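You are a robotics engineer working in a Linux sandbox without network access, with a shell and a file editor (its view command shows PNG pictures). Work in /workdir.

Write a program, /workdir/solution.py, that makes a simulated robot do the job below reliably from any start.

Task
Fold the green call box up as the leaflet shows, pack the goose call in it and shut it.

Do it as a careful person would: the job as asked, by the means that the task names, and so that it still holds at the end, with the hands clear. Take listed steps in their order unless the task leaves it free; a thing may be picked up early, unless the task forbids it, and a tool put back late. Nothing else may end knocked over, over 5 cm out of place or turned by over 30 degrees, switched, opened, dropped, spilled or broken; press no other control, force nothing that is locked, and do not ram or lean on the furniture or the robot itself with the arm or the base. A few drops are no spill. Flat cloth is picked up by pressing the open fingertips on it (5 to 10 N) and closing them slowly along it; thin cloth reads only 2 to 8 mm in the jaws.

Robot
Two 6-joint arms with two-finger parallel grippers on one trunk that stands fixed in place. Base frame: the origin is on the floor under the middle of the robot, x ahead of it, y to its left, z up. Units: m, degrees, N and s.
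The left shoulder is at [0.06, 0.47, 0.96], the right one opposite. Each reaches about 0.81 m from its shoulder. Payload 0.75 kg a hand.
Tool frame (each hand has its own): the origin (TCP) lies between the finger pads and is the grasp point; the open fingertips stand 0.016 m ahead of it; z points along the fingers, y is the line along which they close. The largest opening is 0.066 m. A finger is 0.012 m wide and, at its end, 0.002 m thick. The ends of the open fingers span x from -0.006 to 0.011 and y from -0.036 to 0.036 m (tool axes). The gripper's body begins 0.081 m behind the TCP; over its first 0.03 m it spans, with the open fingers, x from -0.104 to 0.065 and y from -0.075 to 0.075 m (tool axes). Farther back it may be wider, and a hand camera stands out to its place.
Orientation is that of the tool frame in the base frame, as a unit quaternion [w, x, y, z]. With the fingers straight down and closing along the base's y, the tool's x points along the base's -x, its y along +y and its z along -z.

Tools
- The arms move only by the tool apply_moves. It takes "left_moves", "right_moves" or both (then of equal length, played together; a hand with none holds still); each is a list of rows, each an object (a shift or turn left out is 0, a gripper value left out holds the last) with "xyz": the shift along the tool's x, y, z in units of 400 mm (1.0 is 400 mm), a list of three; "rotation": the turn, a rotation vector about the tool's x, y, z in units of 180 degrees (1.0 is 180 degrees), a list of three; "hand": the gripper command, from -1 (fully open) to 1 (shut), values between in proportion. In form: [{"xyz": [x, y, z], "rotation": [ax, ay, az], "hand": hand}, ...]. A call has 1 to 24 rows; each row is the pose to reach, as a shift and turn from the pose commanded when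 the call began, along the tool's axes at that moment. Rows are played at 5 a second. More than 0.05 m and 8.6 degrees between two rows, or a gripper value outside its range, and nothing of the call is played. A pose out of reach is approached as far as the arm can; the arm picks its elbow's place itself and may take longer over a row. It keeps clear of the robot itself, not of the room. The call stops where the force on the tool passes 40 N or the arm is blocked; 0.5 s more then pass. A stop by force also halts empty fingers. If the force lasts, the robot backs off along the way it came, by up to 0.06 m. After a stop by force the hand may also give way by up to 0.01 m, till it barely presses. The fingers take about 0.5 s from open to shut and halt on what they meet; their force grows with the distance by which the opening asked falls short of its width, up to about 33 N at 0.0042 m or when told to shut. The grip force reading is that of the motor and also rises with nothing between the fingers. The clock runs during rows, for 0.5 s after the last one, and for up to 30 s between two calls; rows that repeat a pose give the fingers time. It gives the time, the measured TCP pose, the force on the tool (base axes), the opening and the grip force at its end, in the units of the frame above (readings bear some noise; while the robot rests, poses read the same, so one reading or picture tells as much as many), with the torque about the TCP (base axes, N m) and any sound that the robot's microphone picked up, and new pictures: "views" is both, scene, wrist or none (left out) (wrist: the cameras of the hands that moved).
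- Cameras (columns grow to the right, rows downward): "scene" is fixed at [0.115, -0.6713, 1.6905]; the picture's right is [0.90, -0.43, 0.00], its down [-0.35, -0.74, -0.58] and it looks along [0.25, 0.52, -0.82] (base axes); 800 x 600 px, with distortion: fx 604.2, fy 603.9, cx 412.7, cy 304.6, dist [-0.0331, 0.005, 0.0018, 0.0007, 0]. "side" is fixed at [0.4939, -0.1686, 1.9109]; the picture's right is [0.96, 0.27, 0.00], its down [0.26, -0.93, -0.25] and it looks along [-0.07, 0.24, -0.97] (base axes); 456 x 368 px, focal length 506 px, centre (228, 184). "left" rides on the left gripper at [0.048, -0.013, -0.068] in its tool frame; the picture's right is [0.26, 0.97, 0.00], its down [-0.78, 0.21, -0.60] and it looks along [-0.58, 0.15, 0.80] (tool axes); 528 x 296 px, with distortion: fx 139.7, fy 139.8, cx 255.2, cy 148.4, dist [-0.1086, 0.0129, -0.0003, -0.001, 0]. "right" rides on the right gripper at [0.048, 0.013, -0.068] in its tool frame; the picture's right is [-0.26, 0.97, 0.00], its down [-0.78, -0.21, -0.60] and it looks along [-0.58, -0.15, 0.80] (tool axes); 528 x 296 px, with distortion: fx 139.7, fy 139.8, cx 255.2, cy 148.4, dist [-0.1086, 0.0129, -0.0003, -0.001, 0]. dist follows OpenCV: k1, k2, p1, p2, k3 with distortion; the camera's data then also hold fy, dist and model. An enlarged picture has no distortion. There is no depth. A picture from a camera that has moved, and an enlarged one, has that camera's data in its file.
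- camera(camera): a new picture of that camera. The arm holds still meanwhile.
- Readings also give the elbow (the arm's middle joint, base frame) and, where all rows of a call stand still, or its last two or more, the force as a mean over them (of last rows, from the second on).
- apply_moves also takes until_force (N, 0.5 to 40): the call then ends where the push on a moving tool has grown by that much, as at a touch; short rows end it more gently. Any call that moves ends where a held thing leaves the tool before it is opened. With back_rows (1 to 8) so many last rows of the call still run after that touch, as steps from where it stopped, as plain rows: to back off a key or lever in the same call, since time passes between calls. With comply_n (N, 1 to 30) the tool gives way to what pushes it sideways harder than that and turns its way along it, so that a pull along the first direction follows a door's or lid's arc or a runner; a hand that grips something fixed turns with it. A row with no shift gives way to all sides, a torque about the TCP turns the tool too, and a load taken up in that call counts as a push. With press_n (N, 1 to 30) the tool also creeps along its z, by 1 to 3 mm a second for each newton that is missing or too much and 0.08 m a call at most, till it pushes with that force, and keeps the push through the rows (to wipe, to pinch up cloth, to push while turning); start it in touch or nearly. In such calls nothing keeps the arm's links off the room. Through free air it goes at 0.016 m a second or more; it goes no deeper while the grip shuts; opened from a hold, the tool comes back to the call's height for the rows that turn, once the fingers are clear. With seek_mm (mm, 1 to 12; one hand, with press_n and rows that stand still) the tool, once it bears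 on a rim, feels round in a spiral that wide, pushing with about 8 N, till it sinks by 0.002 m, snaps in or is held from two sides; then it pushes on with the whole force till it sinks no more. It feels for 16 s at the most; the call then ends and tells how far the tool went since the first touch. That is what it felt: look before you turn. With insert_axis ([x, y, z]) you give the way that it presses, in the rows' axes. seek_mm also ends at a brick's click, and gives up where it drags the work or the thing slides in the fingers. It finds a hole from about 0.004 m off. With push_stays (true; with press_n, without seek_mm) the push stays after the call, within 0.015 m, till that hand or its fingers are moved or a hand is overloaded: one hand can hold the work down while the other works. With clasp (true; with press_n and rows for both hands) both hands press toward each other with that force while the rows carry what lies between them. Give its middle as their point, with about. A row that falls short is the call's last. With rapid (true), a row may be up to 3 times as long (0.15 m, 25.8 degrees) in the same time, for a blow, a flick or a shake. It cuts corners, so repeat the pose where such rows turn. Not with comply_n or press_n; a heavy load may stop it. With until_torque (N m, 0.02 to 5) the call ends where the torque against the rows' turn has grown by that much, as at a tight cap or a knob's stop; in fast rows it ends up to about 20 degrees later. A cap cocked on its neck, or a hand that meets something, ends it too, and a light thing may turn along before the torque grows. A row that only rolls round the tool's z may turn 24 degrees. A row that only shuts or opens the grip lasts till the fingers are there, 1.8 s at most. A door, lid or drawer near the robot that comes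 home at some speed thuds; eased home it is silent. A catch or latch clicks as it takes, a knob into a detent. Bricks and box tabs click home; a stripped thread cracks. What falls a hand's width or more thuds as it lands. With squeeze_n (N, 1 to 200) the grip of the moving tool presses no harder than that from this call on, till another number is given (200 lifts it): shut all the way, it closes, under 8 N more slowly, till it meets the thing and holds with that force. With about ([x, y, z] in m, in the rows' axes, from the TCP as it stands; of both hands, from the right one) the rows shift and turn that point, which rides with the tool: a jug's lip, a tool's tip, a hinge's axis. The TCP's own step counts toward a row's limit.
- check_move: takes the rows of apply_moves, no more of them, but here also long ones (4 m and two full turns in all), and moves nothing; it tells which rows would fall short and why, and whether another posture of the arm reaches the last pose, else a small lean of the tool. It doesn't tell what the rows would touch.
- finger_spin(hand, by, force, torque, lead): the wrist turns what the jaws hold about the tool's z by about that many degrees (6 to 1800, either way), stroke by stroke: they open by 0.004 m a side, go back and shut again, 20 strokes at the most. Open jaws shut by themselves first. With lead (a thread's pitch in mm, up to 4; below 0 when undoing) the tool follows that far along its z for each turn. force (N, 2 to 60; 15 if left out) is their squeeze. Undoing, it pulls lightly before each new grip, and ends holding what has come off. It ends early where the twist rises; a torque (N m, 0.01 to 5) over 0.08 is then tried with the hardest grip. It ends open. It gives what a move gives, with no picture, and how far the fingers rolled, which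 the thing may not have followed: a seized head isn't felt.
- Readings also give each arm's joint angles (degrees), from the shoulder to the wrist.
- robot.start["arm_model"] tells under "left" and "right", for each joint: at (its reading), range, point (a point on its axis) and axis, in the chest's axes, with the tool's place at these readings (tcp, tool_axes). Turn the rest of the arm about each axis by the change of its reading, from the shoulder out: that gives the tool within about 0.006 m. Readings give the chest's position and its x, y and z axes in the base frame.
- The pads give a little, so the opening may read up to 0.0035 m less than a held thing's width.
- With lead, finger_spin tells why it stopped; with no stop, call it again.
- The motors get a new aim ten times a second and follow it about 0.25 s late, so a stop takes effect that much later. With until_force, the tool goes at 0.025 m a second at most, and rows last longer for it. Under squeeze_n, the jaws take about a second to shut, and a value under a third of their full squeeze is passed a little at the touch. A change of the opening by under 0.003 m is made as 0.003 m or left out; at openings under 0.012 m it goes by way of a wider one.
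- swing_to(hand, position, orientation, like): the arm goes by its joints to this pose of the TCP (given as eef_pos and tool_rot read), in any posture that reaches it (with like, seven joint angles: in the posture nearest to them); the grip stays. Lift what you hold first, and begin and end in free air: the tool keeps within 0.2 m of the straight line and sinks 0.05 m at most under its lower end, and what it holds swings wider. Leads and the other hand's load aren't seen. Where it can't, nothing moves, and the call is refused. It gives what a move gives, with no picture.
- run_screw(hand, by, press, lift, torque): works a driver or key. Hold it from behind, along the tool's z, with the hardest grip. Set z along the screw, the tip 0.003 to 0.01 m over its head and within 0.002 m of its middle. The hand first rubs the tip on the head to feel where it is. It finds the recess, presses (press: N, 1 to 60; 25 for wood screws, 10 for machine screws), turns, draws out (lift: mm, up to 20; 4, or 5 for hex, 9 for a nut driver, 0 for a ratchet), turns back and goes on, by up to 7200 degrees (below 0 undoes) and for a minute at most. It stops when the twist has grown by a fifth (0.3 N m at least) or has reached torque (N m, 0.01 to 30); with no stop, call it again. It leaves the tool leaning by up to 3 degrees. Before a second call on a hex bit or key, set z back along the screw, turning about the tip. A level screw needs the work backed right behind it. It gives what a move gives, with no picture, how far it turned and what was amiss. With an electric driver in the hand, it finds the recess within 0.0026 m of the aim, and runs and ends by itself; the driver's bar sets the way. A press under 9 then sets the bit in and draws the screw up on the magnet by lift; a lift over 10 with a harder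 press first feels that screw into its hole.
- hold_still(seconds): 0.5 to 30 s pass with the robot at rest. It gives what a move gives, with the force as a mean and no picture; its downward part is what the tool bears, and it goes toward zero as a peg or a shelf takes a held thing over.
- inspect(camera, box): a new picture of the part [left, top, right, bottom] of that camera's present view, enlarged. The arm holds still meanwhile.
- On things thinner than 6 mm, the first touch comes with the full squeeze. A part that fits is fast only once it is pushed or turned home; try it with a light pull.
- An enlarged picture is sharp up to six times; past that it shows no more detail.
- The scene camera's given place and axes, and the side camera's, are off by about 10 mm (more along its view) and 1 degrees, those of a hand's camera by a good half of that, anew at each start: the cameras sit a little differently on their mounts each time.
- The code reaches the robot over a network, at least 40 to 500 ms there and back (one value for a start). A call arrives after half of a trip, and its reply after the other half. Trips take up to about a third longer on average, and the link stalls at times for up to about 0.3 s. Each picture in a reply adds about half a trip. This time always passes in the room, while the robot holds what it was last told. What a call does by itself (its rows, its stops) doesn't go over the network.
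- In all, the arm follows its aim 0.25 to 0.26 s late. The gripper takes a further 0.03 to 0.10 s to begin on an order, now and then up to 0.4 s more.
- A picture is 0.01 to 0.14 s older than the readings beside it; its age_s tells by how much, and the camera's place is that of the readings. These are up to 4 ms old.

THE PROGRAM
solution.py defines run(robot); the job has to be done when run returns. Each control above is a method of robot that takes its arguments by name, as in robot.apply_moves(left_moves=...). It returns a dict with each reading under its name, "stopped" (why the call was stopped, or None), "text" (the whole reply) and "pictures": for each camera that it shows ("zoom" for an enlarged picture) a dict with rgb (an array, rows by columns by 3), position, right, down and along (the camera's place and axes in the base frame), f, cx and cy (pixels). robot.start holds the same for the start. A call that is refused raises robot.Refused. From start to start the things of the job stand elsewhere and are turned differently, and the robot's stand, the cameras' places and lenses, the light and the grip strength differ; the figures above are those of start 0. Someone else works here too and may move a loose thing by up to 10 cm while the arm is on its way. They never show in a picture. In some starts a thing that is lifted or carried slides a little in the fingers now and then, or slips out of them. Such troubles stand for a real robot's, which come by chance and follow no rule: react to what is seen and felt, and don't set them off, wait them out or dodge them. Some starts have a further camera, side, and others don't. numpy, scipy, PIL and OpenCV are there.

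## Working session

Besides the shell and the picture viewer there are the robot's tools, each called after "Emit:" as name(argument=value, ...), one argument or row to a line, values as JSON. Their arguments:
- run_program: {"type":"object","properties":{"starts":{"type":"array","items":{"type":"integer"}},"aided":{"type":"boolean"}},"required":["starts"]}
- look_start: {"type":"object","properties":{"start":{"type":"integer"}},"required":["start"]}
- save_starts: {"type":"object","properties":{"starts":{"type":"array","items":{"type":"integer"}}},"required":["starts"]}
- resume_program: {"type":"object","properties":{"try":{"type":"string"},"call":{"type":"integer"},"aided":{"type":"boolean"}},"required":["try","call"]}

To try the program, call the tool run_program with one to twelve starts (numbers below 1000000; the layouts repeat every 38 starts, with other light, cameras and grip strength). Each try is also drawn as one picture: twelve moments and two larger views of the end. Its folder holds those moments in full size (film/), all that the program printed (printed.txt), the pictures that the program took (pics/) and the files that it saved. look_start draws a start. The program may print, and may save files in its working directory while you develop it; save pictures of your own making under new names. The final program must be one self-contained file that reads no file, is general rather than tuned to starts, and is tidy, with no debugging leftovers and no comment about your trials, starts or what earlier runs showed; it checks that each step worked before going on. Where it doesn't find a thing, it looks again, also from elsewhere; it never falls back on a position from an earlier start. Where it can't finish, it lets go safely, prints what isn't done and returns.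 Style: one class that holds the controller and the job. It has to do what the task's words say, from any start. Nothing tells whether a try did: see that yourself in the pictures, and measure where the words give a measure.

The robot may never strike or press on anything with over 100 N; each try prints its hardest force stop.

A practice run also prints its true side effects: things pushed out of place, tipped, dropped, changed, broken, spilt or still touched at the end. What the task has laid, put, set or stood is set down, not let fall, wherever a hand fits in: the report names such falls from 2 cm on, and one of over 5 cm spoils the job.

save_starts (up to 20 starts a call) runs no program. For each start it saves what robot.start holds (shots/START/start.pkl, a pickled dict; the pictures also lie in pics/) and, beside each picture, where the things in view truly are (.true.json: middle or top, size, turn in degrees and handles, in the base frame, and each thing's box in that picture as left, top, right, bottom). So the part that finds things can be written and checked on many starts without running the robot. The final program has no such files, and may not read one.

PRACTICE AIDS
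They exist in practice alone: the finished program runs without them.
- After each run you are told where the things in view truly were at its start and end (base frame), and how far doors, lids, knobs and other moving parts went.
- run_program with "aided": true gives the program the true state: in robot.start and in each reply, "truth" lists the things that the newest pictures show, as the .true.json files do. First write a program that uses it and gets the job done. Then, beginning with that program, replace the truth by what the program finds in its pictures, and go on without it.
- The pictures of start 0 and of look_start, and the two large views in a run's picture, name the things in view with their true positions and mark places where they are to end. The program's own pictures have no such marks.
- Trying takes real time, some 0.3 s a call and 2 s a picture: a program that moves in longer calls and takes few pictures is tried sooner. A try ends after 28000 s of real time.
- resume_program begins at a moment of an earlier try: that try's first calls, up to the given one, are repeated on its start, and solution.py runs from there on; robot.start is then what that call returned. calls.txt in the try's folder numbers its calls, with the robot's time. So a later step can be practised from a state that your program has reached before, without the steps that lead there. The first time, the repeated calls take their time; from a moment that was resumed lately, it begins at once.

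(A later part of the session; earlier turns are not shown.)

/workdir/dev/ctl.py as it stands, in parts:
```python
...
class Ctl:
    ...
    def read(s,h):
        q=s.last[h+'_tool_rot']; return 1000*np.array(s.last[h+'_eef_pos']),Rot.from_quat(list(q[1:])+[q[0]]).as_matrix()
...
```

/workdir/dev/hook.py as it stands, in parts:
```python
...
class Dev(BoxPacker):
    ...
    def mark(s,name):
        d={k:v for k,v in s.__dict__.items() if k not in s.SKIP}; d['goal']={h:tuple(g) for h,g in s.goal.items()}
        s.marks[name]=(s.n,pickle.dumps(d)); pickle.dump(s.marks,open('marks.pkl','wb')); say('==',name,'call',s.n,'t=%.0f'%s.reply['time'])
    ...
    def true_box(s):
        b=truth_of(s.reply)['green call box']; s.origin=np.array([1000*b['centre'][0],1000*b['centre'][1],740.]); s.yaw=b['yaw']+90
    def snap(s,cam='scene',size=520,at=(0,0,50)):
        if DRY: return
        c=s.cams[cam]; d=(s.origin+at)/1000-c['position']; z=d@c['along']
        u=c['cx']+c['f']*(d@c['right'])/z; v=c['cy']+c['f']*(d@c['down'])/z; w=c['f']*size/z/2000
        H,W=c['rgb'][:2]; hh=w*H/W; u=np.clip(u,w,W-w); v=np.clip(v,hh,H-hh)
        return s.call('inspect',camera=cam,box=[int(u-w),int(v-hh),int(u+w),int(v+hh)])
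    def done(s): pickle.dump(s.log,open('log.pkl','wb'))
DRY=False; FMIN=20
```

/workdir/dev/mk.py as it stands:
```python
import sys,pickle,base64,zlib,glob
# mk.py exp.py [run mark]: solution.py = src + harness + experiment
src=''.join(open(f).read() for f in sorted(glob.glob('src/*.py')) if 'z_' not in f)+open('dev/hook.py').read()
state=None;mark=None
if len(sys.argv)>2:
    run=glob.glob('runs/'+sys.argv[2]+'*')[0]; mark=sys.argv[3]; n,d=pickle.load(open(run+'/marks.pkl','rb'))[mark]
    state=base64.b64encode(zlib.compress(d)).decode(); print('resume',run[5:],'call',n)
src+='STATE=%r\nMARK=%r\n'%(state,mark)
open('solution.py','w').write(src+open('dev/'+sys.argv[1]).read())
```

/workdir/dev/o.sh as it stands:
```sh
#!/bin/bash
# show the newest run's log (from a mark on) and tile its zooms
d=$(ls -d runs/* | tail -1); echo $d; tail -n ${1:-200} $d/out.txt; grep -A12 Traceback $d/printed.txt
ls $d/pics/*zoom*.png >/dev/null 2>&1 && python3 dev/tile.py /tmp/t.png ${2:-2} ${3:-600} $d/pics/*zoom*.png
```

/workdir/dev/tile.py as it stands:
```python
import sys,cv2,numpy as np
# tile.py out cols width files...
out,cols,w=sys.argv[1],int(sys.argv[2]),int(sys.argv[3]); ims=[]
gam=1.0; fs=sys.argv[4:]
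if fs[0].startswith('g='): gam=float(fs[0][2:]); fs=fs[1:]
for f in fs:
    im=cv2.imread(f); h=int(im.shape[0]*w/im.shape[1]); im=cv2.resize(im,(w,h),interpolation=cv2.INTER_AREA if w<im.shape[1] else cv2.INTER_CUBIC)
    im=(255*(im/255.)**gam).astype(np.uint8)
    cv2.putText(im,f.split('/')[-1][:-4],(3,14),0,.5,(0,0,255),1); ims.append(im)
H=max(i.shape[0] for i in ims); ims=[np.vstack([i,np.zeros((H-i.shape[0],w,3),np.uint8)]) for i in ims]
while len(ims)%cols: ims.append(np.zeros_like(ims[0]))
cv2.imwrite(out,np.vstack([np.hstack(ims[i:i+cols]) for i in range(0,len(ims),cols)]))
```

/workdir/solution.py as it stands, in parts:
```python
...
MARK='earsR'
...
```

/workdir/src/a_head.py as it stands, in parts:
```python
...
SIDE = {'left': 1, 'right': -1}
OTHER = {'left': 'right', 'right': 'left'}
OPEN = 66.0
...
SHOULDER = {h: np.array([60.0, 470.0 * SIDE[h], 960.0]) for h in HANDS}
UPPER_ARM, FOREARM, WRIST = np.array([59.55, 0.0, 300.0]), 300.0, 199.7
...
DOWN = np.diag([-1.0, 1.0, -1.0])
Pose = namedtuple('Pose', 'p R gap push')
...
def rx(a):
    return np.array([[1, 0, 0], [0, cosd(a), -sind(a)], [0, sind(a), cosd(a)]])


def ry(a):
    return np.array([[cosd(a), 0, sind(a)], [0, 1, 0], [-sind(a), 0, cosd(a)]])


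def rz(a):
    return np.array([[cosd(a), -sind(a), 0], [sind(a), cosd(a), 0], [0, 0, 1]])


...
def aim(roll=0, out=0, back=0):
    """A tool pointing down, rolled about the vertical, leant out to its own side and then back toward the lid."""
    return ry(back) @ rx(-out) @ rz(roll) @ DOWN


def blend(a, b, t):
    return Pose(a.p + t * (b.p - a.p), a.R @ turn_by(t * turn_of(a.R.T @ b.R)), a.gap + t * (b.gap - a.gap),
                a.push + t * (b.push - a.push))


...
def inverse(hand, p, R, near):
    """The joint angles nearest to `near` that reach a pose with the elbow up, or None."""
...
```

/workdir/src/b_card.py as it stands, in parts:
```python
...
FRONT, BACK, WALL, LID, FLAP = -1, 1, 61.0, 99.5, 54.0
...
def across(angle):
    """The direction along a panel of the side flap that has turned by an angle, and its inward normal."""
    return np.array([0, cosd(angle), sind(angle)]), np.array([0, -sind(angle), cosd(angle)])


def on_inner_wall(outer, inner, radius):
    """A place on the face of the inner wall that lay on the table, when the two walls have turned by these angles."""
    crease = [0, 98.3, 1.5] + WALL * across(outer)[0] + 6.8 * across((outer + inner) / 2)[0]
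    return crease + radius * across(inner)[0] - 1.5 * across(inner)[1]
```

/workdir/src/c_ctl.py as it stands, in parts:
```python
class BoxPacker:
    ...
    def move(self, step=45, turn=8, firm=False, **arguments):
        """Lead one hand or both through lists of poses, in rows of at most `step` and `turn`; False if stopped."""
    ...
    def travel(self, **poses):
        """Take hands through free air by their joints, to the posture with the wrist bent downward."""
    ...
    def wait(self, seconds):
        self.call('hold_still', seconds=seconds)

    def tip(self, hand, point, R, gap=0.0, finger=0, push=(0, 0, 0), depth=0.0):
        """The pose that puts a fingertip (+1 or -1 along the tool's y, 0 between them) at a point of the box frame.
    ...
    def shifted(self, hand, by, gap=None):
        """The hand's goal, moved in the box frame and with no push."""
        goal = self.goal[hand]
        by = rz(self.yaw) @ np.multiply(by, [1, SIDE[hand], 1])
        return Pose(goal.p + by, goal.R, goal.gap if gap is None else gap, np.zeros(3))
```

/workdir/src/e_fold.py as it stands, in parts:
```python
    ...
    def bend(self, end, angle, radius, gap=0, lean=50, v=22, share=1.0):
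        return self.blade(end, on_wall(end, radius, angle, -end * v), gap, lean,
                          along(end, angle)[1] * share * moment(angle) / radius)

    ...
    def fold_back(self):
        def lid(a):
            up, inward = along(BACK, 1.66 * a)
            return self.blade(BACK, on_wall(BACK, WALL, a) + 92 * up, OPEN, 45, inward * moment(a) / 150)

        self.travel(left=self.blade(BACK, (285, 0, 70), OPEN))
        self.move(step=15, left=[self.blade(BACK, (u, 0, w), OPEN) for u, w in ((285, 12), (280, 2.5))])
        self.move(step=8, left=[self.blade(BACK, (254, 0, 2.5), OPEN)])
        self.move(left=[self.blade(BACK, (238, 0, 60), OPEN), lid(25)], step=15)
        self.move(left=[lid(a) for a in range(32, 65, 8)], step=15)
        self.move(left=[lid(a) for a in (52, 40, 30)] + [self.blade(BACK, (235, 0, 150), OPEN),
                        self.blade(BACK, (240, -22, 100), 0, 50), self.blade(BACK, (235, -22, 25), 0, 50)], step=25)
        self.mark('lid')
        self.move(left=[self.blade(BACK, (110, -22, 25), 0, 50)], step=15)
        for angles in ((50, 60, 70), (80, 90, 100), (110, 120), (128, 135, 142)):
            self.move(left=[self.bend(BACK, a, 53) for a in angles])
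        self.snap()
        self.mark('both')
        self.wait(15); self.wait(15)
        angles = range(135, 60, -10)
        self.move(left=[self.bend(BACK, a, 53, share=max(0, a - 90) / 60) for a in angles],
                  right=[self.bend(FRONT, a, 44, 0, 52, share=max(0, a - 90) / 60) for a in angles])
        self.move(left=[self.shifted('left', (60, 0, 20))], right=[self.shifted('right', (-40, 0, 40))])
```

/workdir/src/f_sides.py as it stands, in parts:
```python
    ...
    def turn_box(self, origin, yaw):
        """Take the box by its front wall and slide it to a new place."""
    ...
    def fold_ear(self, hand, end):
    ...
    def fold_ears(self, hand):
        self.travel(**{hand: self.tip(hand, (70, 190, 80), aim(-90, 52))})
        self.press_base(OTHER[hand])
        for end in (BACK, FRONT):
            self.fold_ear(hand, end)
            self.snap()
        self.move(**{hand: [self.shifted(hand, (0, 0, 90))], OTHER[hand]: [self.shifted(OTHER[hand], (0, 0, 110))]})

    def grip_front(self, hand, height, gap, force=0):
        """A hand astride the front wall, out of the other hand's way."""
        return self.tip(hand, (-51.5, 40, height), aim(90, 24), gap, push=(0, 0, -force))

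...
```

View /tmp/t.png

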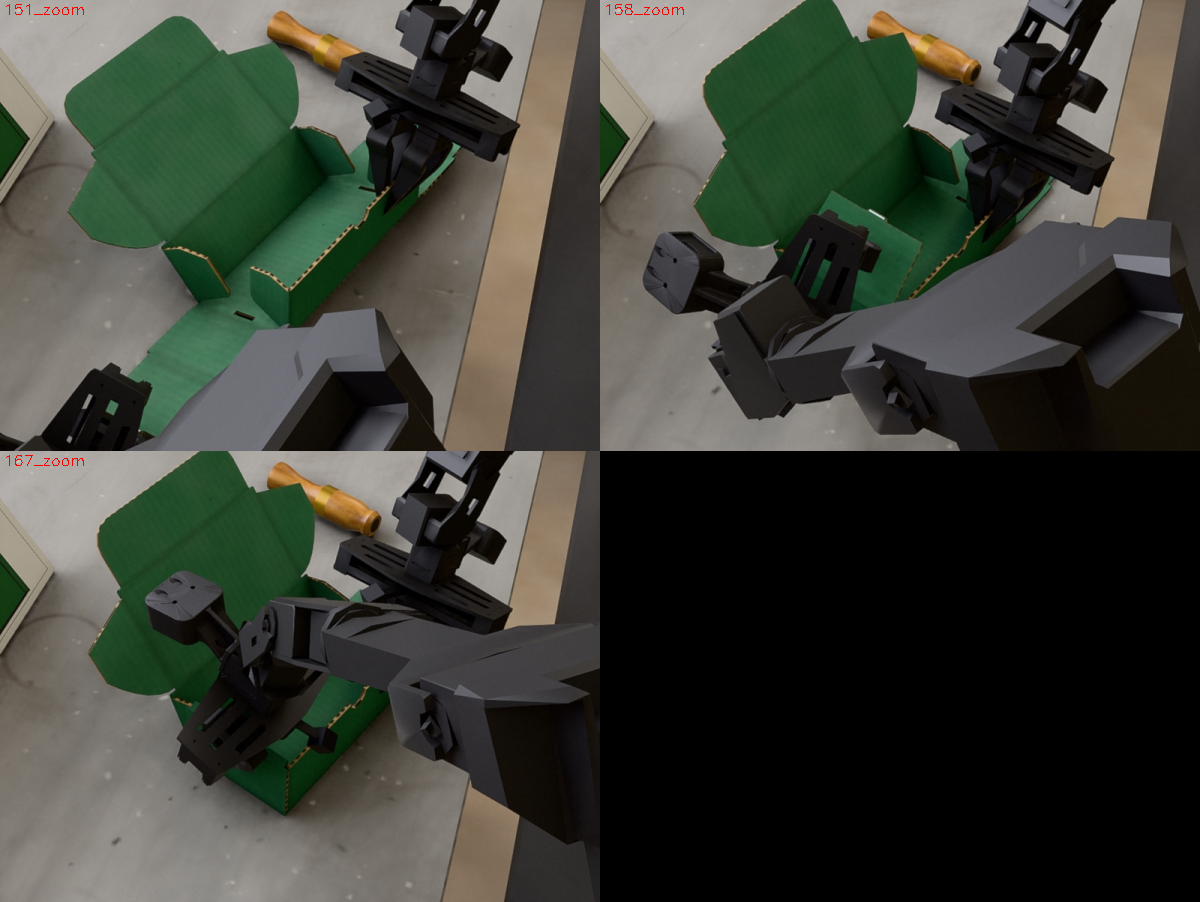

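```bash
cd /workdir && python3 - <<'EOF'
s=open('src/f_sides.py').read()
i=s.index('    def grip_front')
s=s[:i]+'''    def right_back_wall(self, hand):
        """Bring the back wall upright again by pressing down on its ear."""
        def stick(u, w, force=0):
            return self.tip(hand, (u, 72, w), aim(-90, 52), push=(-force / 3, 0, -force))

        self.move(**{hand: [self.shifted(hand, (0, 0, 60)), stick(26, 85), stick(26, 62)]})
        self.move(step=4, **{hand: [stick(20, 53, 5), stick(10, 42, 8), stick(10, 42, 8)]})
        self.move(**{hand: [stick(12, 60), stick(12, 110)]})

    def grip_front(self, hand, height, gap, force=0, tilt=0):
        """A hand astride the front wall, out of the other hand's way; `tilt` raises the box's far side."""
        edge = np.array([0, 98.3, 0])
        return self.tip(hand, edge + rx(-tilt) @ ([-51.5, 40, height] - edge), aim(90, 24 + tilt), gap,
                        push=(0, 0, -force))

    def roll_side(self, hand):
        """Raise the outer wall and roll the inner wall over the ears: one finger backs the one, one leads the other."""
        other = OTHER[hand]

        def finger(point, lean, gap=0, push=(0, 0, 0)):
            return self.tip(hand, np.add(point, (3, 0, 0)), rx(-lean) @ aim(back=-18), gap, -1, push)

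        def lead(outer, inner, radius, lean, gap, force):
            return finger(on_inner_wall(outer, inner, radius), lean, gap, force * across(inner)[1])

        self.travel(**{hand: finger((0, 270, 130), 40), other: self.grip_front(other, 100, 50)})
        self.move(step=15, **{other: [self.grip_front(other, 33, g) for g in (50, 0, 0)]})
        self.origin, self.yaw = np.array([375, 0, self.origin[2]]), -20 * SIDE[hand]
        self.move(step=10, turn=3, **{other: [self.grip_front(other, 35, 0)]})
        self.travel(**{hand: finger((0, 265, 70), 47)})
        self.move(step=15, turn=3, **{other: [self.grip_front(other, 33, 0, 2, 14)], hand: [finger((0, 255, 18), 47)]})
        self.move(step=15, **{hand: [finger((0, 205, 18), 47)]})
        self.snap()
        self.move(turn=3, **{other: [self.grip_front(other, 33, 0), self.grip_front(other, 33, 0, 10)]})
        self.move(step=12, **{hand: [lead(22, 30, 38, 50, 0, 1), lead(35, 48, 38, 50, 0, 1.5)]})
        self.move(step=12, **{hand: [lead(52, 75, 38, 50, 30, 2), lead(65, 98, 38, 52, 62, 2)]})
        self.move(step=12, **{hand: [lead(78, 118, 39, 54, 63, 2), lead(90, 135, 40, 54, 63, 2)]})
        for inner, lean, gap in ((160, 38, 58), (180, 25, 53), (200, 11, 47), (225, 0, 37), (250, 0, 23), (270, 0, 0)):
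            pose = lead(90, inner, 42, lean, max(gap, 10), 2 * (inner < 230))._replace(gap=gap)
            self.move(step=12, **{hand: [pose]}) or self.move(step=12, **{hand: [pose]})
        self.move(step=4, **{hand: [finger((0, 90, 16), 0, 10, (0, 0, -8))._replace(gap=0)]})
        self.snap()
        self.move(step=15, **{hand: [self.shifted(hand, (0, 0, 0), 30), self.shifted(hand, (0, 0, 90), 30)]})
        self.move(step=15, **{other: [self.grip_front(other, 33, g) for g in (0, 30)] + [self.grip_front(other, 100, 30)]})
        self.snap()
'''
open('src/f_sides.py','w').write(s)
EOF
cat > dev/s4.py <<'EOF'
def run(robot):
    global FMIN; FMIN=14
    c=Dev(robot)
    def look():
        if not DRY: c.true_box()
    def turn():
        c.travel(left=Pose(np.array([350,420,950.]),DOWN,0.,np.zeros(3))); look(); c.turn_box(np.array([385,0,740.]),0)
    steps=[('loose',c.loosen_flap),('front',c.fold_front),('walls',c.fold_back),('faced',turn),
      ('earsL',lambda:(look(),c.fold_ears('left'))),('earsR',lambda:(look(),c.fold_ears('right'))),
      ('up',lambda:(look(),c.right_back_wall('right'))),
      ('sideL',lambda:(look(),c.roll_side('left'))),('sideR',lambda:(look(),c.roll_side('right')))]
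    names=['turned']+[n for n,_ in steps]
    for n,f in steps[names.index(MARK):]:
        f(); c.mark(n)
    c.done()
EOF
python3 dev/mk.py s4.py 033 earsR && python3 dev/dry.py 8
```

```text
resume 033_start8 call 106
== up call 109 t=6
  #114 {'right singular': 8, 'right jump': -34}
  #116 {'right jump': -34, 'right singular': 9}
== sideL call 129 t=40
  #129 {'right singular': 1}
  #132 {'right singular': 0}
  #133 {'left singular': 8, 'left jump': -34}
  #135 {'left jump': -34, 'left singular': 9}
== sideR call 148 t=74
time 74 calls 42
```

```bash
cd /workdir && cat > /tmp/j.py <<'EOF'
exec(open('src/a_head.py').read())
np.set_printoptions(suppress=True,precision=0,linewidth=200)
for x in (350,385,410):
 for y in (0,40):
  for yaw in (-10,-15,-20):
    q=np.array([45,30,100,0,120,0.]); o=[];far=0
    for v,w,L in ((265,70,47),(210,18,50),(150,90,50),(63,91,54),(58,84,46),(54,76,38),(53,69,31),(52,62,25),(54,49,11),(90,16,0)):
        R=rz(yaw)@rx(-L)@ry(-18)@DOWN; p=np.array([x,y,740])+rz(yaw)@[0,v,w]-16*R[:,2]
        q=inverse('left',p,R,q); o.append(q[4]); far=max(far,np.linalg.norm(p-WRIST*R[:,2]-SHOULDER['left']))
    q=np.array([45,30,100,0,120,0.]); o2=[]
    for t in (0,7,13):
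        R=rz(yaw)@rx(22+t)@rz(-90)@DOWN; p=np.array([x,y,740])+rz(yaw)@[-51,-40+t*-.5,33+t]-16*R[:,2]
        q=inverse('right',p,R,q); o2.append(q[4])
    print(x,y,yaw,np.array(o),round(far),np.array(o2))
EOF
python3 /tmp/j.py
```

```text
350 0 -10 [44. 45. 37. 34. 24. 16. 14. 16. 30. 36.] 441 [26. 18. 15.]
350 0 -15 [48. 46. 40. 37. 28. 21. 18. 19. 30. 35.] 442 [25. 15. 10.]
350 0 -20 [51. 48. 44. 40. 32. 26. 22. 22. 30. 33.] 445 [24. 14.  6.]
350 40 -10 [48. 48. 41. 37. 27. 19. 14. 14. 26. 31.] 408 [30. 21. 15.]
350 40 -15 [51. 49. 44. 40. 31. 23. 18. 17. 25. 30.] 410 [29. 19. 11.]
350 40 -20 [55. 51. 48. 44. 35. 28. 23. 21. 26. 28.] 413 [29. 18.  9.]
385 0 -10 [45. 44. 38. 34. 25. 19. 18. 20. 32. 38.] 461 [29. 22. 18.]
385 0 -15 [49. 47. 42. 38. 30. 24. 22. 23. 32. 36.] 463 [28. 19. 14.]
385 0 -20 [53. 50. 46. 42. 35. 29. 26. 26. 33. 36.] 466 [27. 17. 10.]
385 40 -10 [48. 47. 41. 38. 29. 21. 18. 18. 28. 33.] 429 [33. 24. 19.]
385 40 -15 [52. 49. 45. 41. 33. 26. 22. 21. 28. 31.] 432 [32. 22. 15.]
385 40 -20 [56. 52. 49. 45. 37. 31. 26. 25. 28. 31.] 436 [31. 20. 12.]
410 0 -10 [46. 44. 39. 35. 27. 21. 20. 23. 34. 39.] 476 [32. 24. 21.]
410 0 -15 [50. 47. 43. 39. 32. 26. 25. 26. 34. 38.] 479 [30. 21. 16.]
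410 0 -20 [55. 51. 48. 43. 37. 32. 29. 29. 35. 37.] 482 [29. 19. 13.]
410 40 -10 [49. 47. 42. 38. 30. 23. 20. 21. 30. 34.] 446 [36. 27. 21.]
410 40 -15 [53. 50. 46. 42. 34. 28. 25. 24. 30. 33.] 449 [34. 24. 18.]
410 40 -20 [58. 54. 51. 46. 39. 33. 29. 28. 31. 33.] 453 [34. 23. 14.]
```

```bash
cd /workdir && python3 - <<'EOF'
s=open('src/f_sides.py').read()
s=s.replace("np.array([375, 0, self.origin[2]]), -20 * SIDE[hand]","np.array([400, 0, self.origin[2]]), -11 * SIDE[hand]")
s=s.replace("self.travel(**{hand: finger((0, 270, 130), 40), other:","self.travel(**{hand: aside(hand), other:")
s=s.replace("aim(90, 24 + tilt)","aim(90, 22 + tilt)").replace("0, 2, 14)","0, 2, 13)")
open('src/f_sides.py','w').write(s)
s=open('src/a_head.py').read()
s=s.replace('''def blend(''','''def aside(hand):
    """A pose clear of the work and of the cameras' view of it."""
    return Pose(np.array([340, 380 * SIDE[hand], 960.0]), DOWN, OPEN, np.zeros(3))


def blend(''')
open('src/a_head.py','w').write(s)
EOF
python3 dev/mk.py s4.py 033 earsR && python3 dev/dry.py 8
```

```text
resume 033_start8 call 106
== up call 109 t=6
  #120 {'left jump': -24}
== sideL call 128 t=40
  #139 {'right jump': -24}
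== sideR call 147 t=72
time 72 calls 41
```

Emit:
resume_program(
  try="033_start8",
  call=106,
  aided=true,
)

```text
start 8: the program ran to its end; ended at 377 s after 47 calls; force stops 0; side effects: none; picture: runs/035_start8/film.png
truly, at the start (base frame, m): green call box middle [0.348, 0.035, 0.741], turned -90.0 degrees; goose call middle [0.434, -0.28, 0.756], turned -23.0 degrees; green call box inside top [0.352, 0.035, 0.743], turned -90.0 degrees; green call box left outer wall middle [0.348, 0.164, 0.741], turned to -0.0 degrees (shut 90.0, open 0.0); green call box left front ear middle [0.267, 0.153, 0.741], turned to -0.0 degrees (shut 90.0, open 0.0); green call box left wall top middle [0.348, 0.198, 0.741], turned to -0.0 degrees (shut 90.0, open 0.0); green call box left back ear middle [0.428, 0.152, 0.741], turned to 0.0 degrees (shut 90.0, open 0.0); green call box front wall middle [0.266, 0.035, 0.741], turned to 0.0 degrees (shut 90.0, open 0.0); green call box left inner wall middle [0.348, 0.231, 0.741], turned to -0.0 degrees (shut 90.0, open 0.0); green call box right inner wall middle [0.347, -0.161, 0.741], turned to -0.0 degrees (shut 90.0, open 0.0); green call box right wall top middle [0.347, -0.128, 0.741], turned to -0.0 degrees (shut 90.0, open 0.0); green call box back wall middle [0.43, 0.035, 0.741], turned to -0.0 degrees (shut 90.0, open 0.0); green call box right outer wall middle [0.347, -0.094, 0.741], turned to -0.0 degrees (shut 90.0, open 0.0); green call box right front ear middle [0.267, -0.082, 0.741], turned to -0.0 degrees (shut 90.0, open 0.0); green call box left lid wing middle [0.51, 0.144, 0.741], turned to 0.0 degrees (shut 90.0, open 0.0); green call box right back ear middle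 [0.428, -0.083, 0.741], turned to 0.0 degrees (shut 90.0, open 0.0)
truly, at the end (base frame, m): green call box middle [0.402, 0.001, 0.741], turned -79.0 degrees; goose call middle [0.421, -0.26, 0.756], turned -12.0 degrees; green call box inside top [0.406, 0.002, 0.743], turned -79.0 degrees; green call box right inner wall middle [0.424, -0.107, 0.81], turned to 62.0 degrees (shut 90.0, open 0.0); green call box right wall top middle [0.429, -0.132, 0.793], turned to 38.2 degrees (shut 90.0, open 0.0); green call box right lid wing middle [0.507, -0.089, 0.846], turned to -2.2 degrees (shut 90.0, open 0.0); green call box front wall middle [0.351, -0.009, 0.772], turned to 88.9 degrees (shut 90.0, open 0.0); green call box right front ear middle [0.392, -0.098, 0.771], turned to 89.6 degrees (shut 90.0, open 0.0); green call box right back ear middle [0.455, -0.086, 0.774], turned to 87.5 degrees (shut 90.0, open 0.0); green call box left front ear middle [0.354, 0.089, 0.771], turned to 89.4 degrees (shut 90.0, open 0.0); green call box left inner wall middle [0.378, 0.119, 0.808], turned to 60.9 degrees (shut 90.0, open 0.0); green call box right outer wall middle [0.426, -0.114, 0.765], turned to 51.3 degrees (shut 90.0, open 0.0); green call box left back ear middle [0.417, 0.102, 0.774], turned to 87.0 degrees (shut 90.0, open 0.0); green call box left wall top middle [0.374, 0.142, 0.787], turned to 39.3 degrees (shut 90.0, open 0.0); green call box left outer wall middle [0.378, 0.12, 0.763], turned to 43.4 degrees (shut 90.0, open 0.0); green call box lid middle [0.485, 0.018, 0.847], turned to -15.3 degrees (shut 90.0, open 0.0)
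truly, parts that move: green call box left outer wall turns from 90 (shut) to 0 (open) degrees: -0 at the start, -0 to 90.9 on the way, 43.4 at the end; green call box left front ear turns from 90 (shut) to 0 (open) degrees: -0 at the start, -0 to 104.2 on the way, 89.4 at the end; green call box left wall top turns from 90 (shut) to 0 (open) degrees: -0 at the start, -0 to 76.4 on the way, 39.3 at the end; green call box left back ear turns from 90 (shut) to 0 (open) degrees: 0 at the start, 0 to 96.3 on the way, 87 at the end; green call box front wall turns from 90 (shut) to 0 (open) degrees: 0 at the start, 0 to 90.3 on the way, 88.9 at the end; green call box left inner wall turns from 90 (shut) to 0 (open) degrees: -0 at the start, -0 to 111.3 on the way, 60.9 at the end; green call box right inner wall turns from 90 (shut) to 0 (open) degrees: -0 at the start, -0 to 112 on the way, 62 at the end; green call box right wall top turns from 90 (shut) to 0 (open) degrees: -0 at the start, -0 to 73.2 on the way, 38.2 at the end
```

```bash
cd /workdir && dev/o.sh 100 3 500 | cut -c1-200
```

```text
runs/035_start8
#107 R[26 72 62] e[-0 -0 -0] g0.0 | B=69 F=73 Lbe=96 Lfe=103 Lid=-15 Rbe=94 Rfe=103 box=(389,-2,741,-2)
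#108 R[4 67 42] e[-6 -5 0] g0.0 F[-4 2 17] | B=93 Lid=-25 Rbe=102 Rw=-14
#109 R[13 73 111] e[1 1 1] g0.0 | B=83 Lid=-16 Rbe=94 Rw=-2 box=(387,-3,741,-1)
== up call 109 t=299
#110 L[-57 381 205] e[-1 -1 1] R[-50 40 102] e[2 -0 2] |
#111 R[-52 39 31] e[-0 -1 -2] g1.9 | B=79 F=90 box=(385,-4,741,-1)
#112 R[-51 39 35] e[0 -1 -0] g1.9 | F=88 box=(398,0,743,-11,2)
#113 L[2 266 69] e[-1 1 -1] g0.0 | box=(399,0,743,-11,2)
#114 L[1 256 17] e[-2 1 -0] g0.0 R[-53 49 44] e[-1 0 -1] g1.9 | F=90 Ro=13 box=(396,-4,763,-10,13)
#115 L[3 206 16] e[0 1 -2] g0.0 | Ro=12 box=(396,-5,763,-10,13)
#117 R[-51 42 31] e[1 2 -2] g1.9 F[-0 3 15] | B=78 Li=6 Lo=11 Lt=7 Ro=1 Rt=1 box=(399,-4,742,-12)
#118 L[4 180 70] e[1 0 2] g0.0 F[11 -1 -9] | Li=9 Lo=34 Lt=10
#119 L[1 120 101] e[-2 -2 -1] | Li=6 Lo=72 Lt=7
#120 L[5 73 94] e[2 4 -4] | Lfe=104 Li=13 Lo=91 Lt=26 box=(399,-4,741,-12)
#121 L[5 57 84] e[2 2 0] | Li=11 Lt=53
#122 L[5 53 68] e[1 2 -1] | Li=18 Lt=71
#123 L[5 55 53] e[2 2 -1] | B=79 Lfe=103 Li=39 Lo=90 Lt=76
#124 L[4 62 36] e[1 1 -0] | Lbe=89 Lfe=96 Li=69 Lo=88 Lt=74
#125 L[3 72 27] e[0 -3 2] | Lbe=90 Lfe=93 Li=94 Lo=89 Lt=70 Lid=-15
#126 L[3 89 25] e[0 -6 4] g8.2 F[14 -13 -5] | Lfe=90 Li=111 Lo=90 Lt=69 box=(399,-4,742,-12)
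#127 L[3 89 25] e[0 -6 9] g8.2 F[-6 2 26] | B=80 box=(399,-4,741,-12)
#129 L[2 79 108] e[-1 -1 2] | Lbe=87 Lfe=89 Li=61 Lo=51 Lt=40 box=(399,-4,742,-12)
#130 R[-50 40 101] e[2 0 1] | F=89 box=(399,-4,741,-12)
== sideL call 131 t=338
#132 L[-52 39 99] e[-0 -1 -1] R[17 382 202] e[-1 2 -2] |
#133 L[-52 41 31] e[-1 0 -2] g1.9 | Lo=43 Lt=39 box=(398,-4,741,-12)
#134 L[-50 40 35] e[2 -0 -0] g1.9 F[8 -13 -8] | B=79 F=88 box=(402,-2,743,10,2)
#135 R[3 266 69] e[0 1 -0] g0.0 | F=87
#136 L[-52 48 43] e[-1 -1 -2] g1.9 R[8 250 26] e[4 -5 7] g0.0 F[-7 0 18] | B=78 F=89 box=(399,1,763,9,13)
#137 R[8 206 19] e[4 1 1] g0.0 | box=(400,1,763,10,13)
#139 L[-51 41 32] e[1 1 -1] g1.9 F[1 -1 19] | F=90 Ri=8 Ro=14 Rt=9 box=(401,0,742,11)
#140 R[3 181 68] e[-0 1 -0] g0.0 | Ri=9 Ro=36 Rt=10
#141 R[2 119 102] e[-1 -3 1] | F=89 Ri=4 Ro=78 Rt=4
#142 R[5 72 94] e[2 4 -4] | Rfe=104 Ri=12 Ro=91 Rt=32 box=(401,0,741,11)
#143 R[6 57 84] e[2 2 0] | Ri=11 Rt=55 box=(401,0,742,11)
#144 R[7 53 68] e[3 2 -1] | Rbe=95 Ri=21 Rt=67 box=(401,0,741,11)
#145 R[6 55 52] e[3 2 -1] | Rbe=97 Rfe=103 Ri=37 Rt=73
#146 R[6 63 37] e[3 2 1] | B=79 Rfe=104 Ri=63
#147 R[7 77 28] e[4 1 3] | F=90 Rbe=93 Rfe=96 Ri=93 Ro=90 Rt=69 box=(402,1,741,11)
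#148 R[7 95 25] e[4 -0 4] g8.2 F[12 -9 -4] | Rbe=90 Rfe=90 Ri=112 Rt=68 box=(402,2,742,12)
#149 R[7 95 25] e[4 -0 9] g8.2 F[-9 7 26] | B=80 F=89 box=(402,2,741,12)
#151 R[4 80 108] e[1 -0 2] | F=90 Rbe=88 Ri=62 Ro=51 Rt=38 box=(402,1,742,12)
#152 L[-51 39 101] e[1 -1 1] | F=89 box=(402,1,741,11)
== sideR call 153 t=376
```

View /tmp/t.png

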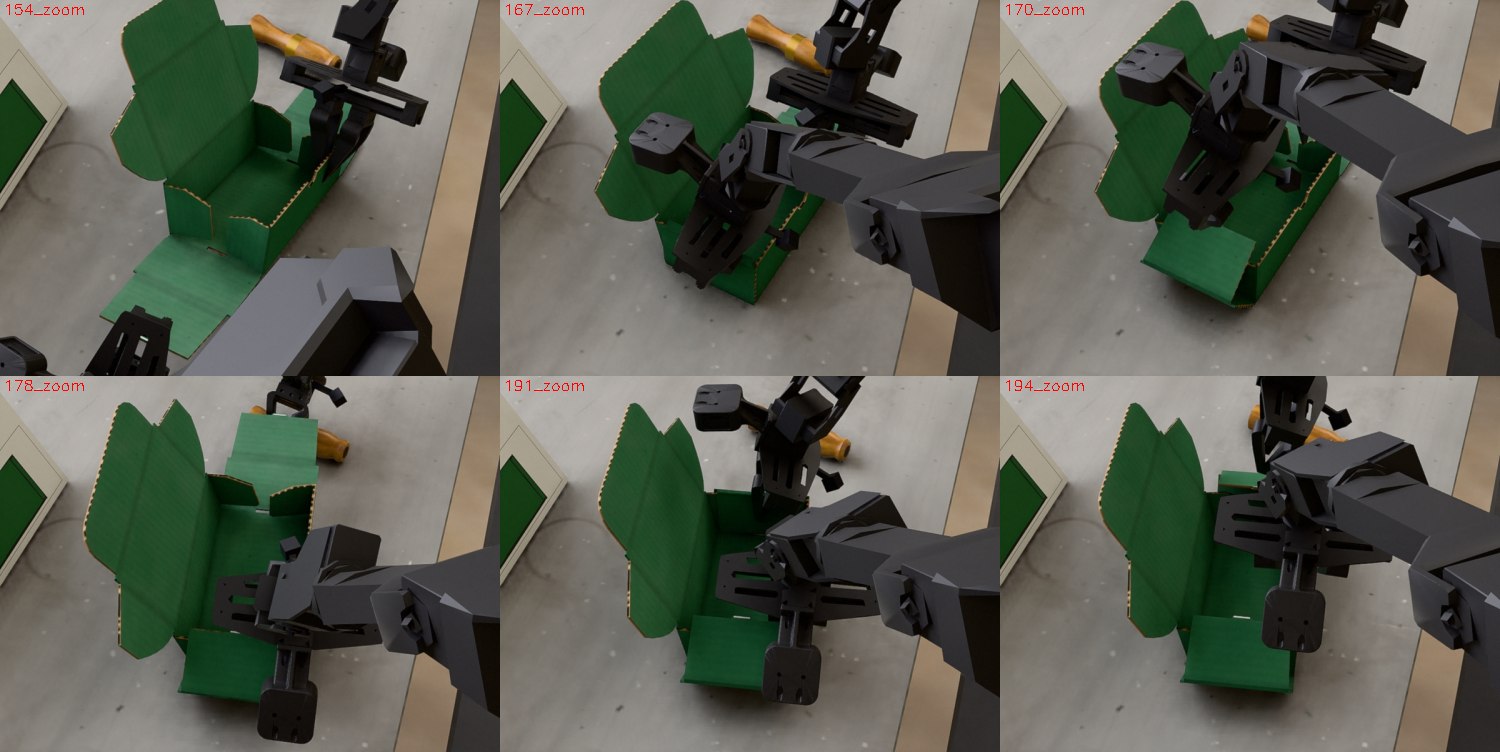

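```bash
cd /workdir && sed -n '/== lid/,$p' runs/032_start8/out.txt | cut -c1-170; sed -n '/== under/,/== lid/p' runs/032_start8/out.txt | cut -c1-170; python3 -c "
import pickle;print({k:v[0] for k,v in pickle.load(open('runs/032_start8/marks.pkl','rb')).items()})"
```

```text
== lid call 48 t=113
#49 L[113 -23 24] e[3 -0 -1] g0.0 | B=52 Lid=12
#50 L[68 -20 52] e[-3 1 1] g0.0 | B=76 Lid=9
#51 L[38 -18 56] e[-5 4 2] g0.0 F[10 7 6] | B=106
#52 L[23 -17 48] e[-3 5 -1] g0.0 F[12 7 7] | B=124 Lid=-2
#53 L[10 -19 38] e[-1 3 2] g0.0 F[17 10 21] | B=140 F=147 Lbe=-4 Lfe=-24 Lid=-26 Rbe=-4 Rfe=-24 T=0 box=(340,53,741,93)
== both call 54 t=121
#55 | B=143 F=148 Lbe=-14 Lfe=-27 Lid=-31 Rbe=-14 Rfe=-27
#56 | B=144 Lbe=-16 Lfe=-28 Lid=-32 Rbe=-16 Rfe=-28 box=(340,52,741,93)
#57 L[75 -23 49] e[-0 -1 0] g0.0 R[-71 24 41] e[-0 2 1] g0.0 F[8 10 -10] | B=85 F=88 Lbe=-4 Lfe=-13 Lid=-15 Rbe=-4 Rfe=-13 box=(341,54,741,94)
#58 L[135 -24 68] e[-1 -3 -1] g0.0 R[-112 24 80] e[-1 2 -0] g0.0 F[7 7 -8] | B=83
== walls call 58 t=157
== under call 36 t=88
#37 R[-98 23 19] e[-2 1 -5] F[-2 2 -13] | F=27
#38 R[-75 25 39] e[0 3 0] F[-2 3 -13] | F=59
#39 R[-45 17 50] e[8 -5 4] F[-11 -7 6] | F=98
#40 R[-23 12 40] e[8 -10 -1] F[-10 -5 8] | F=127
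#41 R[-14 12 29] e[5 -10 -2] F[-14 -7 16] | F=143 Lfe=-15 Rfe=-15
#42 L[64 -21 95] e[-1 1 -1] F[-7 -7 -7] R[-13 11 27] e[5 -11 -4] g0.0 | F=146 Lfe=-21 Rfe=-21 box=(338,55,741,94)
== front call 42 t=96
#43 L[284 -1 70] e[-0 -1 0] F[-2 -10 -7] |
#44 L[281 1 3] e[1 1 0] |
#45 L[254 1 2] e[-0 0 -1] | Lfe=-22 Rfe=-22
#46 L[178 -3 87] e[1 -3 -0] | B=21 Lid=22 T=2 box=(338,55,741,93)
#47 L[52 -1 145] e[-2 -0 1] | B=80 Lid=19 T=1
#48 L[235 -20 24] e[0 2 -1] g0.0 | B=34 Lfe=-23 Lid=8 Rfe=-23
== lid call 48 t=113
{'under': 36, 'front': 42, 'lid': 48, 'both': 54, 'walls': 58}
```

```bash
cd /workdir && python3 - <<'EOF'
s=open('src/e_fold.py').read()
s=s.replace('''        for angles in ((50, 60, 70), (80, 90, 100), (110, 120), (128, 135, 142)):
            self.move(left=[self.bend(BACK, a, 53) for a in angles])
        self.snap()
        self.mark('both')
        self.wait(15); self.wait(15)
        angles = range(135, 60, -10)''','''        self.move(left=[self.bend(BACK, a, 53) for a in range(50, 125, 10)])
        self.move(left=[self.bend(BACK, a, 53) for a in (128, 135, 142)],
                  right=[self.bend(FRONT, a, 42, 0, 52) for a in (145, 150, 155)])
        self.move(left=[self.bend(BACK, a, 53) for a in (148, 154)])
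        self.snap()
        self.mark('both')
        self.wait(30); self.wait(30)
        angles = range(145, 60, -10)''')
open('src/e_fold.py','w').write(s)
s=open('src/f_sides.py').read()
s=s.replace('''        self.move(**{hand: [self.shifted(hand, (0, 0, 90))], OTHER''','''        if hand == 'right':
            self.right_back_wall(hand)
        self.move(**{hand: [self.shifted(hand, (0, 0, 90))], OTHER''')
s=s.replace('''            self.fold_ear(hand, end)
            self.snap()
''','''            self.fold_ear(hand, end)
''')
s=s.replace("(250, 0, 23), (270, 0, 0))","(250, 0, 23), (265, 0, 13), (270, 0, 0))")
s=s.replace('''        self.move(step=15, **{hand: [finger((0, 205, 18), 47)]})
        self.snap()
''','''        self.move(step=15, **{hand: [finger((0, 205, 18), 47)]})
''')
open('src/f_sides.py','w').write(s)
s=open('dev/s4.py').read()
s=s.replace("      ('up',lambda:(look(),c.right_back_wall('right'))),\n","")
s=s.replace(",('sideR',lambda:(look(),c.roll_side('right')))]","]")
open('dev/s4.py','w').write(s)
EOF
python3 dev/mk.py s4.py 032 front && python3 dev/dry.py 8
```

```text
resume 032_start8 call 42
== lid call 48 t=16
  #50 {'right table': 1}
  #51 {'hands': 20}
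== both call 52 t=23
  #54 {'hands': 17}
== walls call 56 t=87
== faced call 61 t=101
== earsL call 81 t=159
  #102 {'hands': 17}
== earsR call 103 t=219
  #114 {'left jump': -24}
== sideL call 123 t=253
time 253 calls 81
```

Emit:
resume_program(
  try="032_start8",
  call=42,
  aided=true,
)

```text
start 8: the program ran to its end; ended at 369 s after 84 calls; force stops 1, the hardest at 40 N; side effects: none; picture: runs/036_start8/film.png
truly, at the start (base frame, m): green call box middle [0.348, 0.035, 0.741], turned -90.0 degrees; goose call middle [0.434, -0.28, 0.756], turned -23.0 degrees; green call box inside top [0.352, 0.035, 0.743], turned -90.0 degrees; green call box left outer wall middle [0.348, 0.164, 0.741], turned to -0.0 degrees (shut 90.0, open 0.0); green call box left front ear middle [0.267, 0.153, 0.741], turned to -0.0 degrees (shut 90.0, open 0.0); green call box left wall top middle [0.348, 0.198, 0.741], turned to -0.0 degrees (shut 90.0, open 0.0); green call box left back ear middle [0.428, 0.152, 0.741], turned to 0.0 degrees (shut 90.0, open 0.0); green call box front wall middle [0.266, 0.035, 0.741], turned to 0.0 degrees (shut 90.0, open 0.0); green call box left inner wall middle [0.348, 0.231, 0.741], turned to -0.0 degrees (shut 90.0, open 0.0); green call box right inner wall middle [0.347, -0.161, 0.741], turned to -0.0 degrees (shut 90.0, open 0.0); green call box right wall top middle [0.347, -0.128, 0.741], turned to -0.0 degrees (shut 90.0, open 0.0); green call box back wall middle [0.43, 0.035, 0.741], turned to -0.0 degrees (shut 90.0, open 0.0); green call box right outer wall middle [0.347, -0.094, 0.741], turned to -0.0 degrees (shut 90.0, open 0.0); green call box right front ear middle [0.267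, -0.082, 0.741], turned to -0.0 degrees (shut 90.0, open 0.0); green call box left lid wing middle [0.51, 0.144, 0.741], turned to 0.0 degrees (shut 90.0, open 0.0); green call box right back ear middle [0.428, -0.083, 0.741], turned to 0.0 degrees (shut 90.0, open 0.0)
truly, at the end (base frame, m): green call box middle [0.399, -0.004, 0.741], turned -102.0 degrees; goose call middle [0.434, -0.28, 0.756], turned -23.0 degrees; green call box inside top [0.403, -0.005, 0.743], turned -102.0 degrees; green call box front wall middle [0.348, 0.007, 0.772], turned to 87.9 degrees (shut 90.0, open 0.0); green call box left inner wall middle [0.429, 0.144, 0.787], turned to 6.4 degrees (shut 90.0, open 0.0); green call box right front ear middle [0.32, -0.107, 0.77], turned to -10.6 degrees (shut 90.0, open 0.0); green call box left front ear middle [0.367, 0.122, 0.77], turned to -11.4 degrees (shut 90.0, open 0.0); green call box left lid wing middle [0.53, 0.08, 0.834], turned to 14.5 degrees (shut 90.0, open 0.0); green call box left back ear middle [0.481, 0.099, 0.77], turned to 14.8 degrees (shut 90.0, open 0.0); green call box left outer wall middle [0.425, 0.122, 0.746], turned to 8.9 degrees (shut 90.0, open 0.0); green call box left wall top middle [0.431, 0.151, 0.754], turned to 88.6 degrees (shut 90.0, open 0.0); green call box back wall middle [0.464, -0.017, 0.769], turned to 62.1 degrees (shut 90.0, open 0.0); green call box lid middle [0.512, -0.027, 0.83], turned to -17.7 degrees (shut 90.0, open 0.0); green call box right outer wall middle [0.373, -0.13, 0.742], turned to 0.5 degrees (shut 90.0, open 0.0); green call box right back ear middle [0.434, -0.13, 0.77], turned to 16.4 degrees (shut 90.0, open 0.0); green call box right wall top middle [0.366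, -0.163, 0.742], turned to 1.1 degrees (shut 90.0, open 0.0)
truly, parts that move: green call box left outer wall turns from 90 (shut) to 0 (open) degrees: -0 at the start, -0.1 to 19.7 on the way, 8.9 at the end; green call box left front ear turns from 90 (shut) to 0 (open) degrees: -0 at the start, -26.4 to 0.2 on the way, -11.4 at the end; green call box left wall top turns from 90 (shut) to 0 (open) degrees: -0 at the start, -0.1 to 155.7 on the way, 88.6 at the end; green call box left back ear turns from 90 (shut) to 0 (open) degrees: 0 at the start, -24.1 to 31.5 on the way, 14.8 at the end; green call box front wall turns from 90 (shut) to 0 (open) degrees: 0 at the start, 0 to 146.9 on the way, 87.9 at the end; green call box left inner wall turns from 90 (shut) to 0 (open) degrees: -0 at the start, -0.1 to 19.9 on the way, 6.4 at the end; green call box right inner wall turns from 90 (shut) to 0 (open) degrees: -0 at the start, -0 to 0.4 on the way, 0.4 at the end; green call box right wall top turns from 90 (shut) to 0 (open) degrees: -0 at the start, -0 to 2.1 on the way, 1.1 at the end
```

```bash
cd /workdir && dev/o.sh 100 3 500 | cut -c1-170
```

```text
runs/036_start8
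#43 L[284 -1 70] e[-1 -1 0] | F=146 Lfe=-21 Lid=5 Rfe=-21 box=(338,55,741,94)
#44 L[280 1 3] e[0 1 0] |
#45 L[254 1 2] e[0 1 -0] | Lfe=-22 Rfe=-22
#46 L[179 -3 86] e[2 -3 -1] | B=21 Lid=22 T=2 box=(338,55,741,93)
#47 L[53 -0 145] e[-1 -0 1] | B=79 Lid=19 T=1
#48 L[235 -21 24] e[0 1 -1] g0.0 | B=34 Lfe=-23 Lid=8 Rfe=-23
== lid call 48 t=113
#49 L[113 -22 25] e[3 -0 -0] g0.0 | B=53 Lid=12
#50 L[22 -17 48] e[-4 5 -0] g0.0 F[12 7 10] | B=124 Lid=-2
#51 L[14 -22 40] e[3 -0 4] g0.0 R[-11 16 28] e[3 -6 7] g0.0 | B=137 Lbe=-4 Lfe=-26 Lid=-23 Rbe=-4 Rfe=-26 T=0 box=(343,56,741,93) stopped in row 3 (right hand): the force
#52 L[4 -29 36] e[-0 -6 10] g0.0 F[21 11 25] | B=142 F=147 Lbe=-8 Lfe=-24 Lid=-31 Rbe=-8 Rfe=-24 box=(350,50,741,94)
== both call 53 t=121
#54 | B=146 Lbe=-24 Lfe=-25 Lid=-37 Rbe=-24 Rfe=-25 T=-1
#55 | box=(350,49,741,94)
#56 L[72 -24 55] e[-3 -1 6] g0.0 R[-67 23 48] e[4 1 7] g0.0 F[8 10 -8] | B=89 F=88 Lbe=-11 Lfe=-11 Lid=-18 Rbe=-11 Rfe=-11 box=(342,56,741,93)
#57 L[132 -26 73] e[-4 -4 4] g0.0 R[-108 24 87] e[3 2 6] g0.0 | B=84
== walls call 57 t=187
#58 L[365 -33 198] e[-0 -3 4] g0.0 |
#59 R[-47 29 108] e[4 -1 8] F[-18 -14 0] |
#60 R[-48 29 32] e[3 -1 4] g1.9 F[13 10 8] | B=83 F=90 box=(342,60,741,94)
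#61 R[-51 27 34] e[0 -3 6] g1.9 F[10 -16 -7] | F=89 Ro=2 box=(385,3,744,1,2)
#62 R[-51 27 107] e[-0 -3 6] | B=82 F=88 Ro=1 box=(385,3,741,1)
== faced call 62 t=202
#63 L[70 187 87] e[0 -3 7] g0.0 |
#64 R[-20 17 117] e[0 -4 7] g0.0 |
#65 R[-5 11 117] e[0 -4 7] g0.0 |
#66 R[-4 13 19] e[0 -2 5] g0.0 |
#67 R[-8 18 2] e[-3 3 -1] g0.0 F[-3 3 22] |
#68 L[80 113 22] e[-0 -4 7] g0.0 | Lbe=-8
#69 L[44 122 22] e[17 8 7] g0.0 F[12 2 -9] | B=97 Lbe=22
#70 L[57 101 27] e[33 19 12] g0.0 F[-2 16 10] | B=96 Lbe=24 Lt=1 Lid=-17
#71 L[68 88 24] e[30 21 9] g0.0 F[-5 15 6] | B=95 Lbe=31 Lw=-4 box=(386,3,741,1)
#72 | Lbe=32 Ro=0 box=(386,3,741,0)
#73 L[32 104 25] e[9 0 9] g0.0 | Lbe=30 Lw=-1 Lid=-18 Ro=1 box=(374,11,741,8)
#74 L[25 176 33] e[2 -3 6] g0.0 | B=85 Lbe=16 box=(374,11,741,9)
#75 L[-80 115 21] e[0 -2 6] g0.0 | B=84 F=82 Lfe=-14
#76 L[-26 110 21] e[1 -4 6] g0.0 | Lfe=-11
#77 L[-18 84 21] e[5 2 6] g0.0 F[-8 13 7] | B=90 Lw=4 Ro=0 box=(382,7,741,3)
#78 L[-42 65 18] e[-5 -3 3] g0.0 | B=87 F=69 Lw=17 Lid=-17 box=(391,1,741,-3)
#79 | B=84 F=63 Lw=15
#80 L[-21 99 22] e[1 -5 6] g0.0 F[8 -5 -10] | F=70
#81 L[-18 175 33] e[4 -4 6] g0.0 |
#82 L[-21 176 121] e[1 -3 3] g0.0 R[-2 10 124] e[2 -5 10] g0.0 | box=(389,-1,741,-3)
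== earsL call 82 t=265
#83 R[71 186 86] e[0 -3 6] g0.0 |
#84 L[-8 10 117] e[-3 -5 7] g0.0 F[-11 14 -1] |
#85 L[-7 11 19] e[-3 -4 5] g0.0 |
#86 L[-10 15 3] e[-5 -0 -0] g0.0 F[-7 8 19] | box=(390,-1,741,-3)
#87 R[80 113 21] e[-0 -4 6] g0.0 | Rbe=-6 box=(390,-2,741,-3)
#88 R[47 124 21] e[19 10 6] g0.0 F[14 2 -8] | B=98 Rbe=20 box=(389,-2,742,-3)
#89 R[59 103 24] e[34 21 8] g0.0 F[-3 17 8] | B=96 Rbe=25 Rt=1 box=(389,-2,741,-3)
#90 R[70 89 24] e[32 22 9] g0.0 F[-5 17 7] | B=95 Lid=-18 Rbe=32 Rw=-6 box=(389,-1,741,-3)
#91 | box=(390,-1,741,-3)
#92 R[33 103 24] e[11 -1 9] g0.0 | Lbe=15 Lw=14 box=(376,-9,741,-11)
#93 R[23 176 30] e[1 -3 3] g0.0 | B=85 Rbe=16 Rw=-1
#94 R[-82 113 18] e[-1 -4 3] g0.0 | B=84
#95 R[-26 109 21] e[1 -5 6] g0.0 |
#96 R[-16 83 20] e[7 1 5] g0.0 F[-7 13 7] | B=91 F=71 Rw=2 box=(387,-4,741,-5)
#97 R[-44 59 17] e[-7 -8 2] g0.0 | B=86 F=62 box=(395,2,741,1)
#98 | B=85 box=(395,1,741,0)
#99 R[-21 100 20] e[1 -4 4] g0.0 | F=70 Rw=0
#100 R[-21 174 30] e[1 -4 3] g0.0 |
#101 R[25 67 68] e[-1 -4 6] g0.0 |
#102 R[-3 70 32] e[-12 -2 -9] g0.0 |
#103 R[12 69 115] e[-0 -3 5] g0.0 |
#104 L[-5 11 124] e[-0 -3 11] g0.0 R[11 70 208] e[-2 -2 8] g0.0 | B=84 box=(394,3,741,0)
== earsR call 104 t=329
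#105 L[-55 375 208] e[1 -2 4] R[-51 36 106] e[-0 -4 6] |
#106 R[-51 36 37] e[0 -3 3] g1.9 | B=82 F=89 box=(394,2,742,1)
#107 R[-52 36 40] e[-1 -3 5] g1.9 F[7 -12 -7] | B=81 F=88 box=(398,-1,744,-10,2)
#108 L[5 264 77] e[2 -1 6] g0.0 | F=87 box=(397,-1,744,-10,2)
#109 L[5 252 24] e[2 -3 6] g0.0 R[-55 44 51] e[-3 -5 5] g1.9 | B=71 F=89 Rbe=18 Ro=8 Rt=2 box=(394,-2,762,-10,11)
#110 L[4 202 24] e[1 -3 6] g0.0 | box=(395,-3,762,-10,11)
#111 R[-51 38 36] e[1 -2 3] g1.9 F[-2 7 17] | B=68 F=90 Lbe=16 Li=12 Lo=8 Lt=13 Rbe=16 Ro=1 Rt=1 box=(399,-4,742,-12)
#112 L[3 177 72] e[-0 -3 4] g0.0 F[11 -0 -12] | B=58 F=91 Lbe=20 Lfe=-13 Li=13 Lo=13 Lt=44 box=(399,-4,743,-12,1)
#113 L[4 121 108] e[2 -0 7] | B=52 F=90 Lbe=27 Lfe=-18 Li=11 Lo=20 Lt=52 box=(399,-4,741,-12)
#114 L[5 69 103] e[3 1 5] | B=51 Lbe=26 Lfe=-17 Lo=19 Lt=120
#115 L[3 52 91] e[1 -4 7] | B=52 Lbe=23 Lfe=-16 Li=10 Lo=16 Lt=124
#116 L[3 49 75] e[0 -3 6] | B=54 Lbe=19 Lfe=-14 Li=11 Lo=13 Lt=126
#117 L[4 51 59] e[1 -1 5] | B=56 Lbe=17 Lfe=-12 Li=10 Lo=11 Lt=130
#118 L[5 62 42] e[2 0 5] | B=58 Lbe=13 Li=9 Lo=9 Lt=136
#119 L[5 71 34] e[2 -5 10] | B=55 Lbe=12 Lfe=-11 Li=12 Lo=8 Lt=141
#120 L[5 80 33] e[2 -6 11] F[11 -10 -4] | B=54 Lbe=11 Lt=143
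#121 L[6 89 32] e[2 -5 11] g0.0 F[11 -10 -5] | B=60 Lbe=8 Li=9 Lo=6 Lt=149
#122 L[1 94 13] e[-2 -1 -3] g0.0 | B=62 Lbe=6 Li=19 Lo=4 Lt=156
#124 L[4 78 115] e[0 -2 9] | Lbe=15 Li=6 Lo=9 Lt=89 box=(399,-4,742,-12)
#125 R[-52 37 107] e[-0 -2 7] | F=88 Ro=0 box=(399,-4,741,-12)
== sideL call 126 t=368
```

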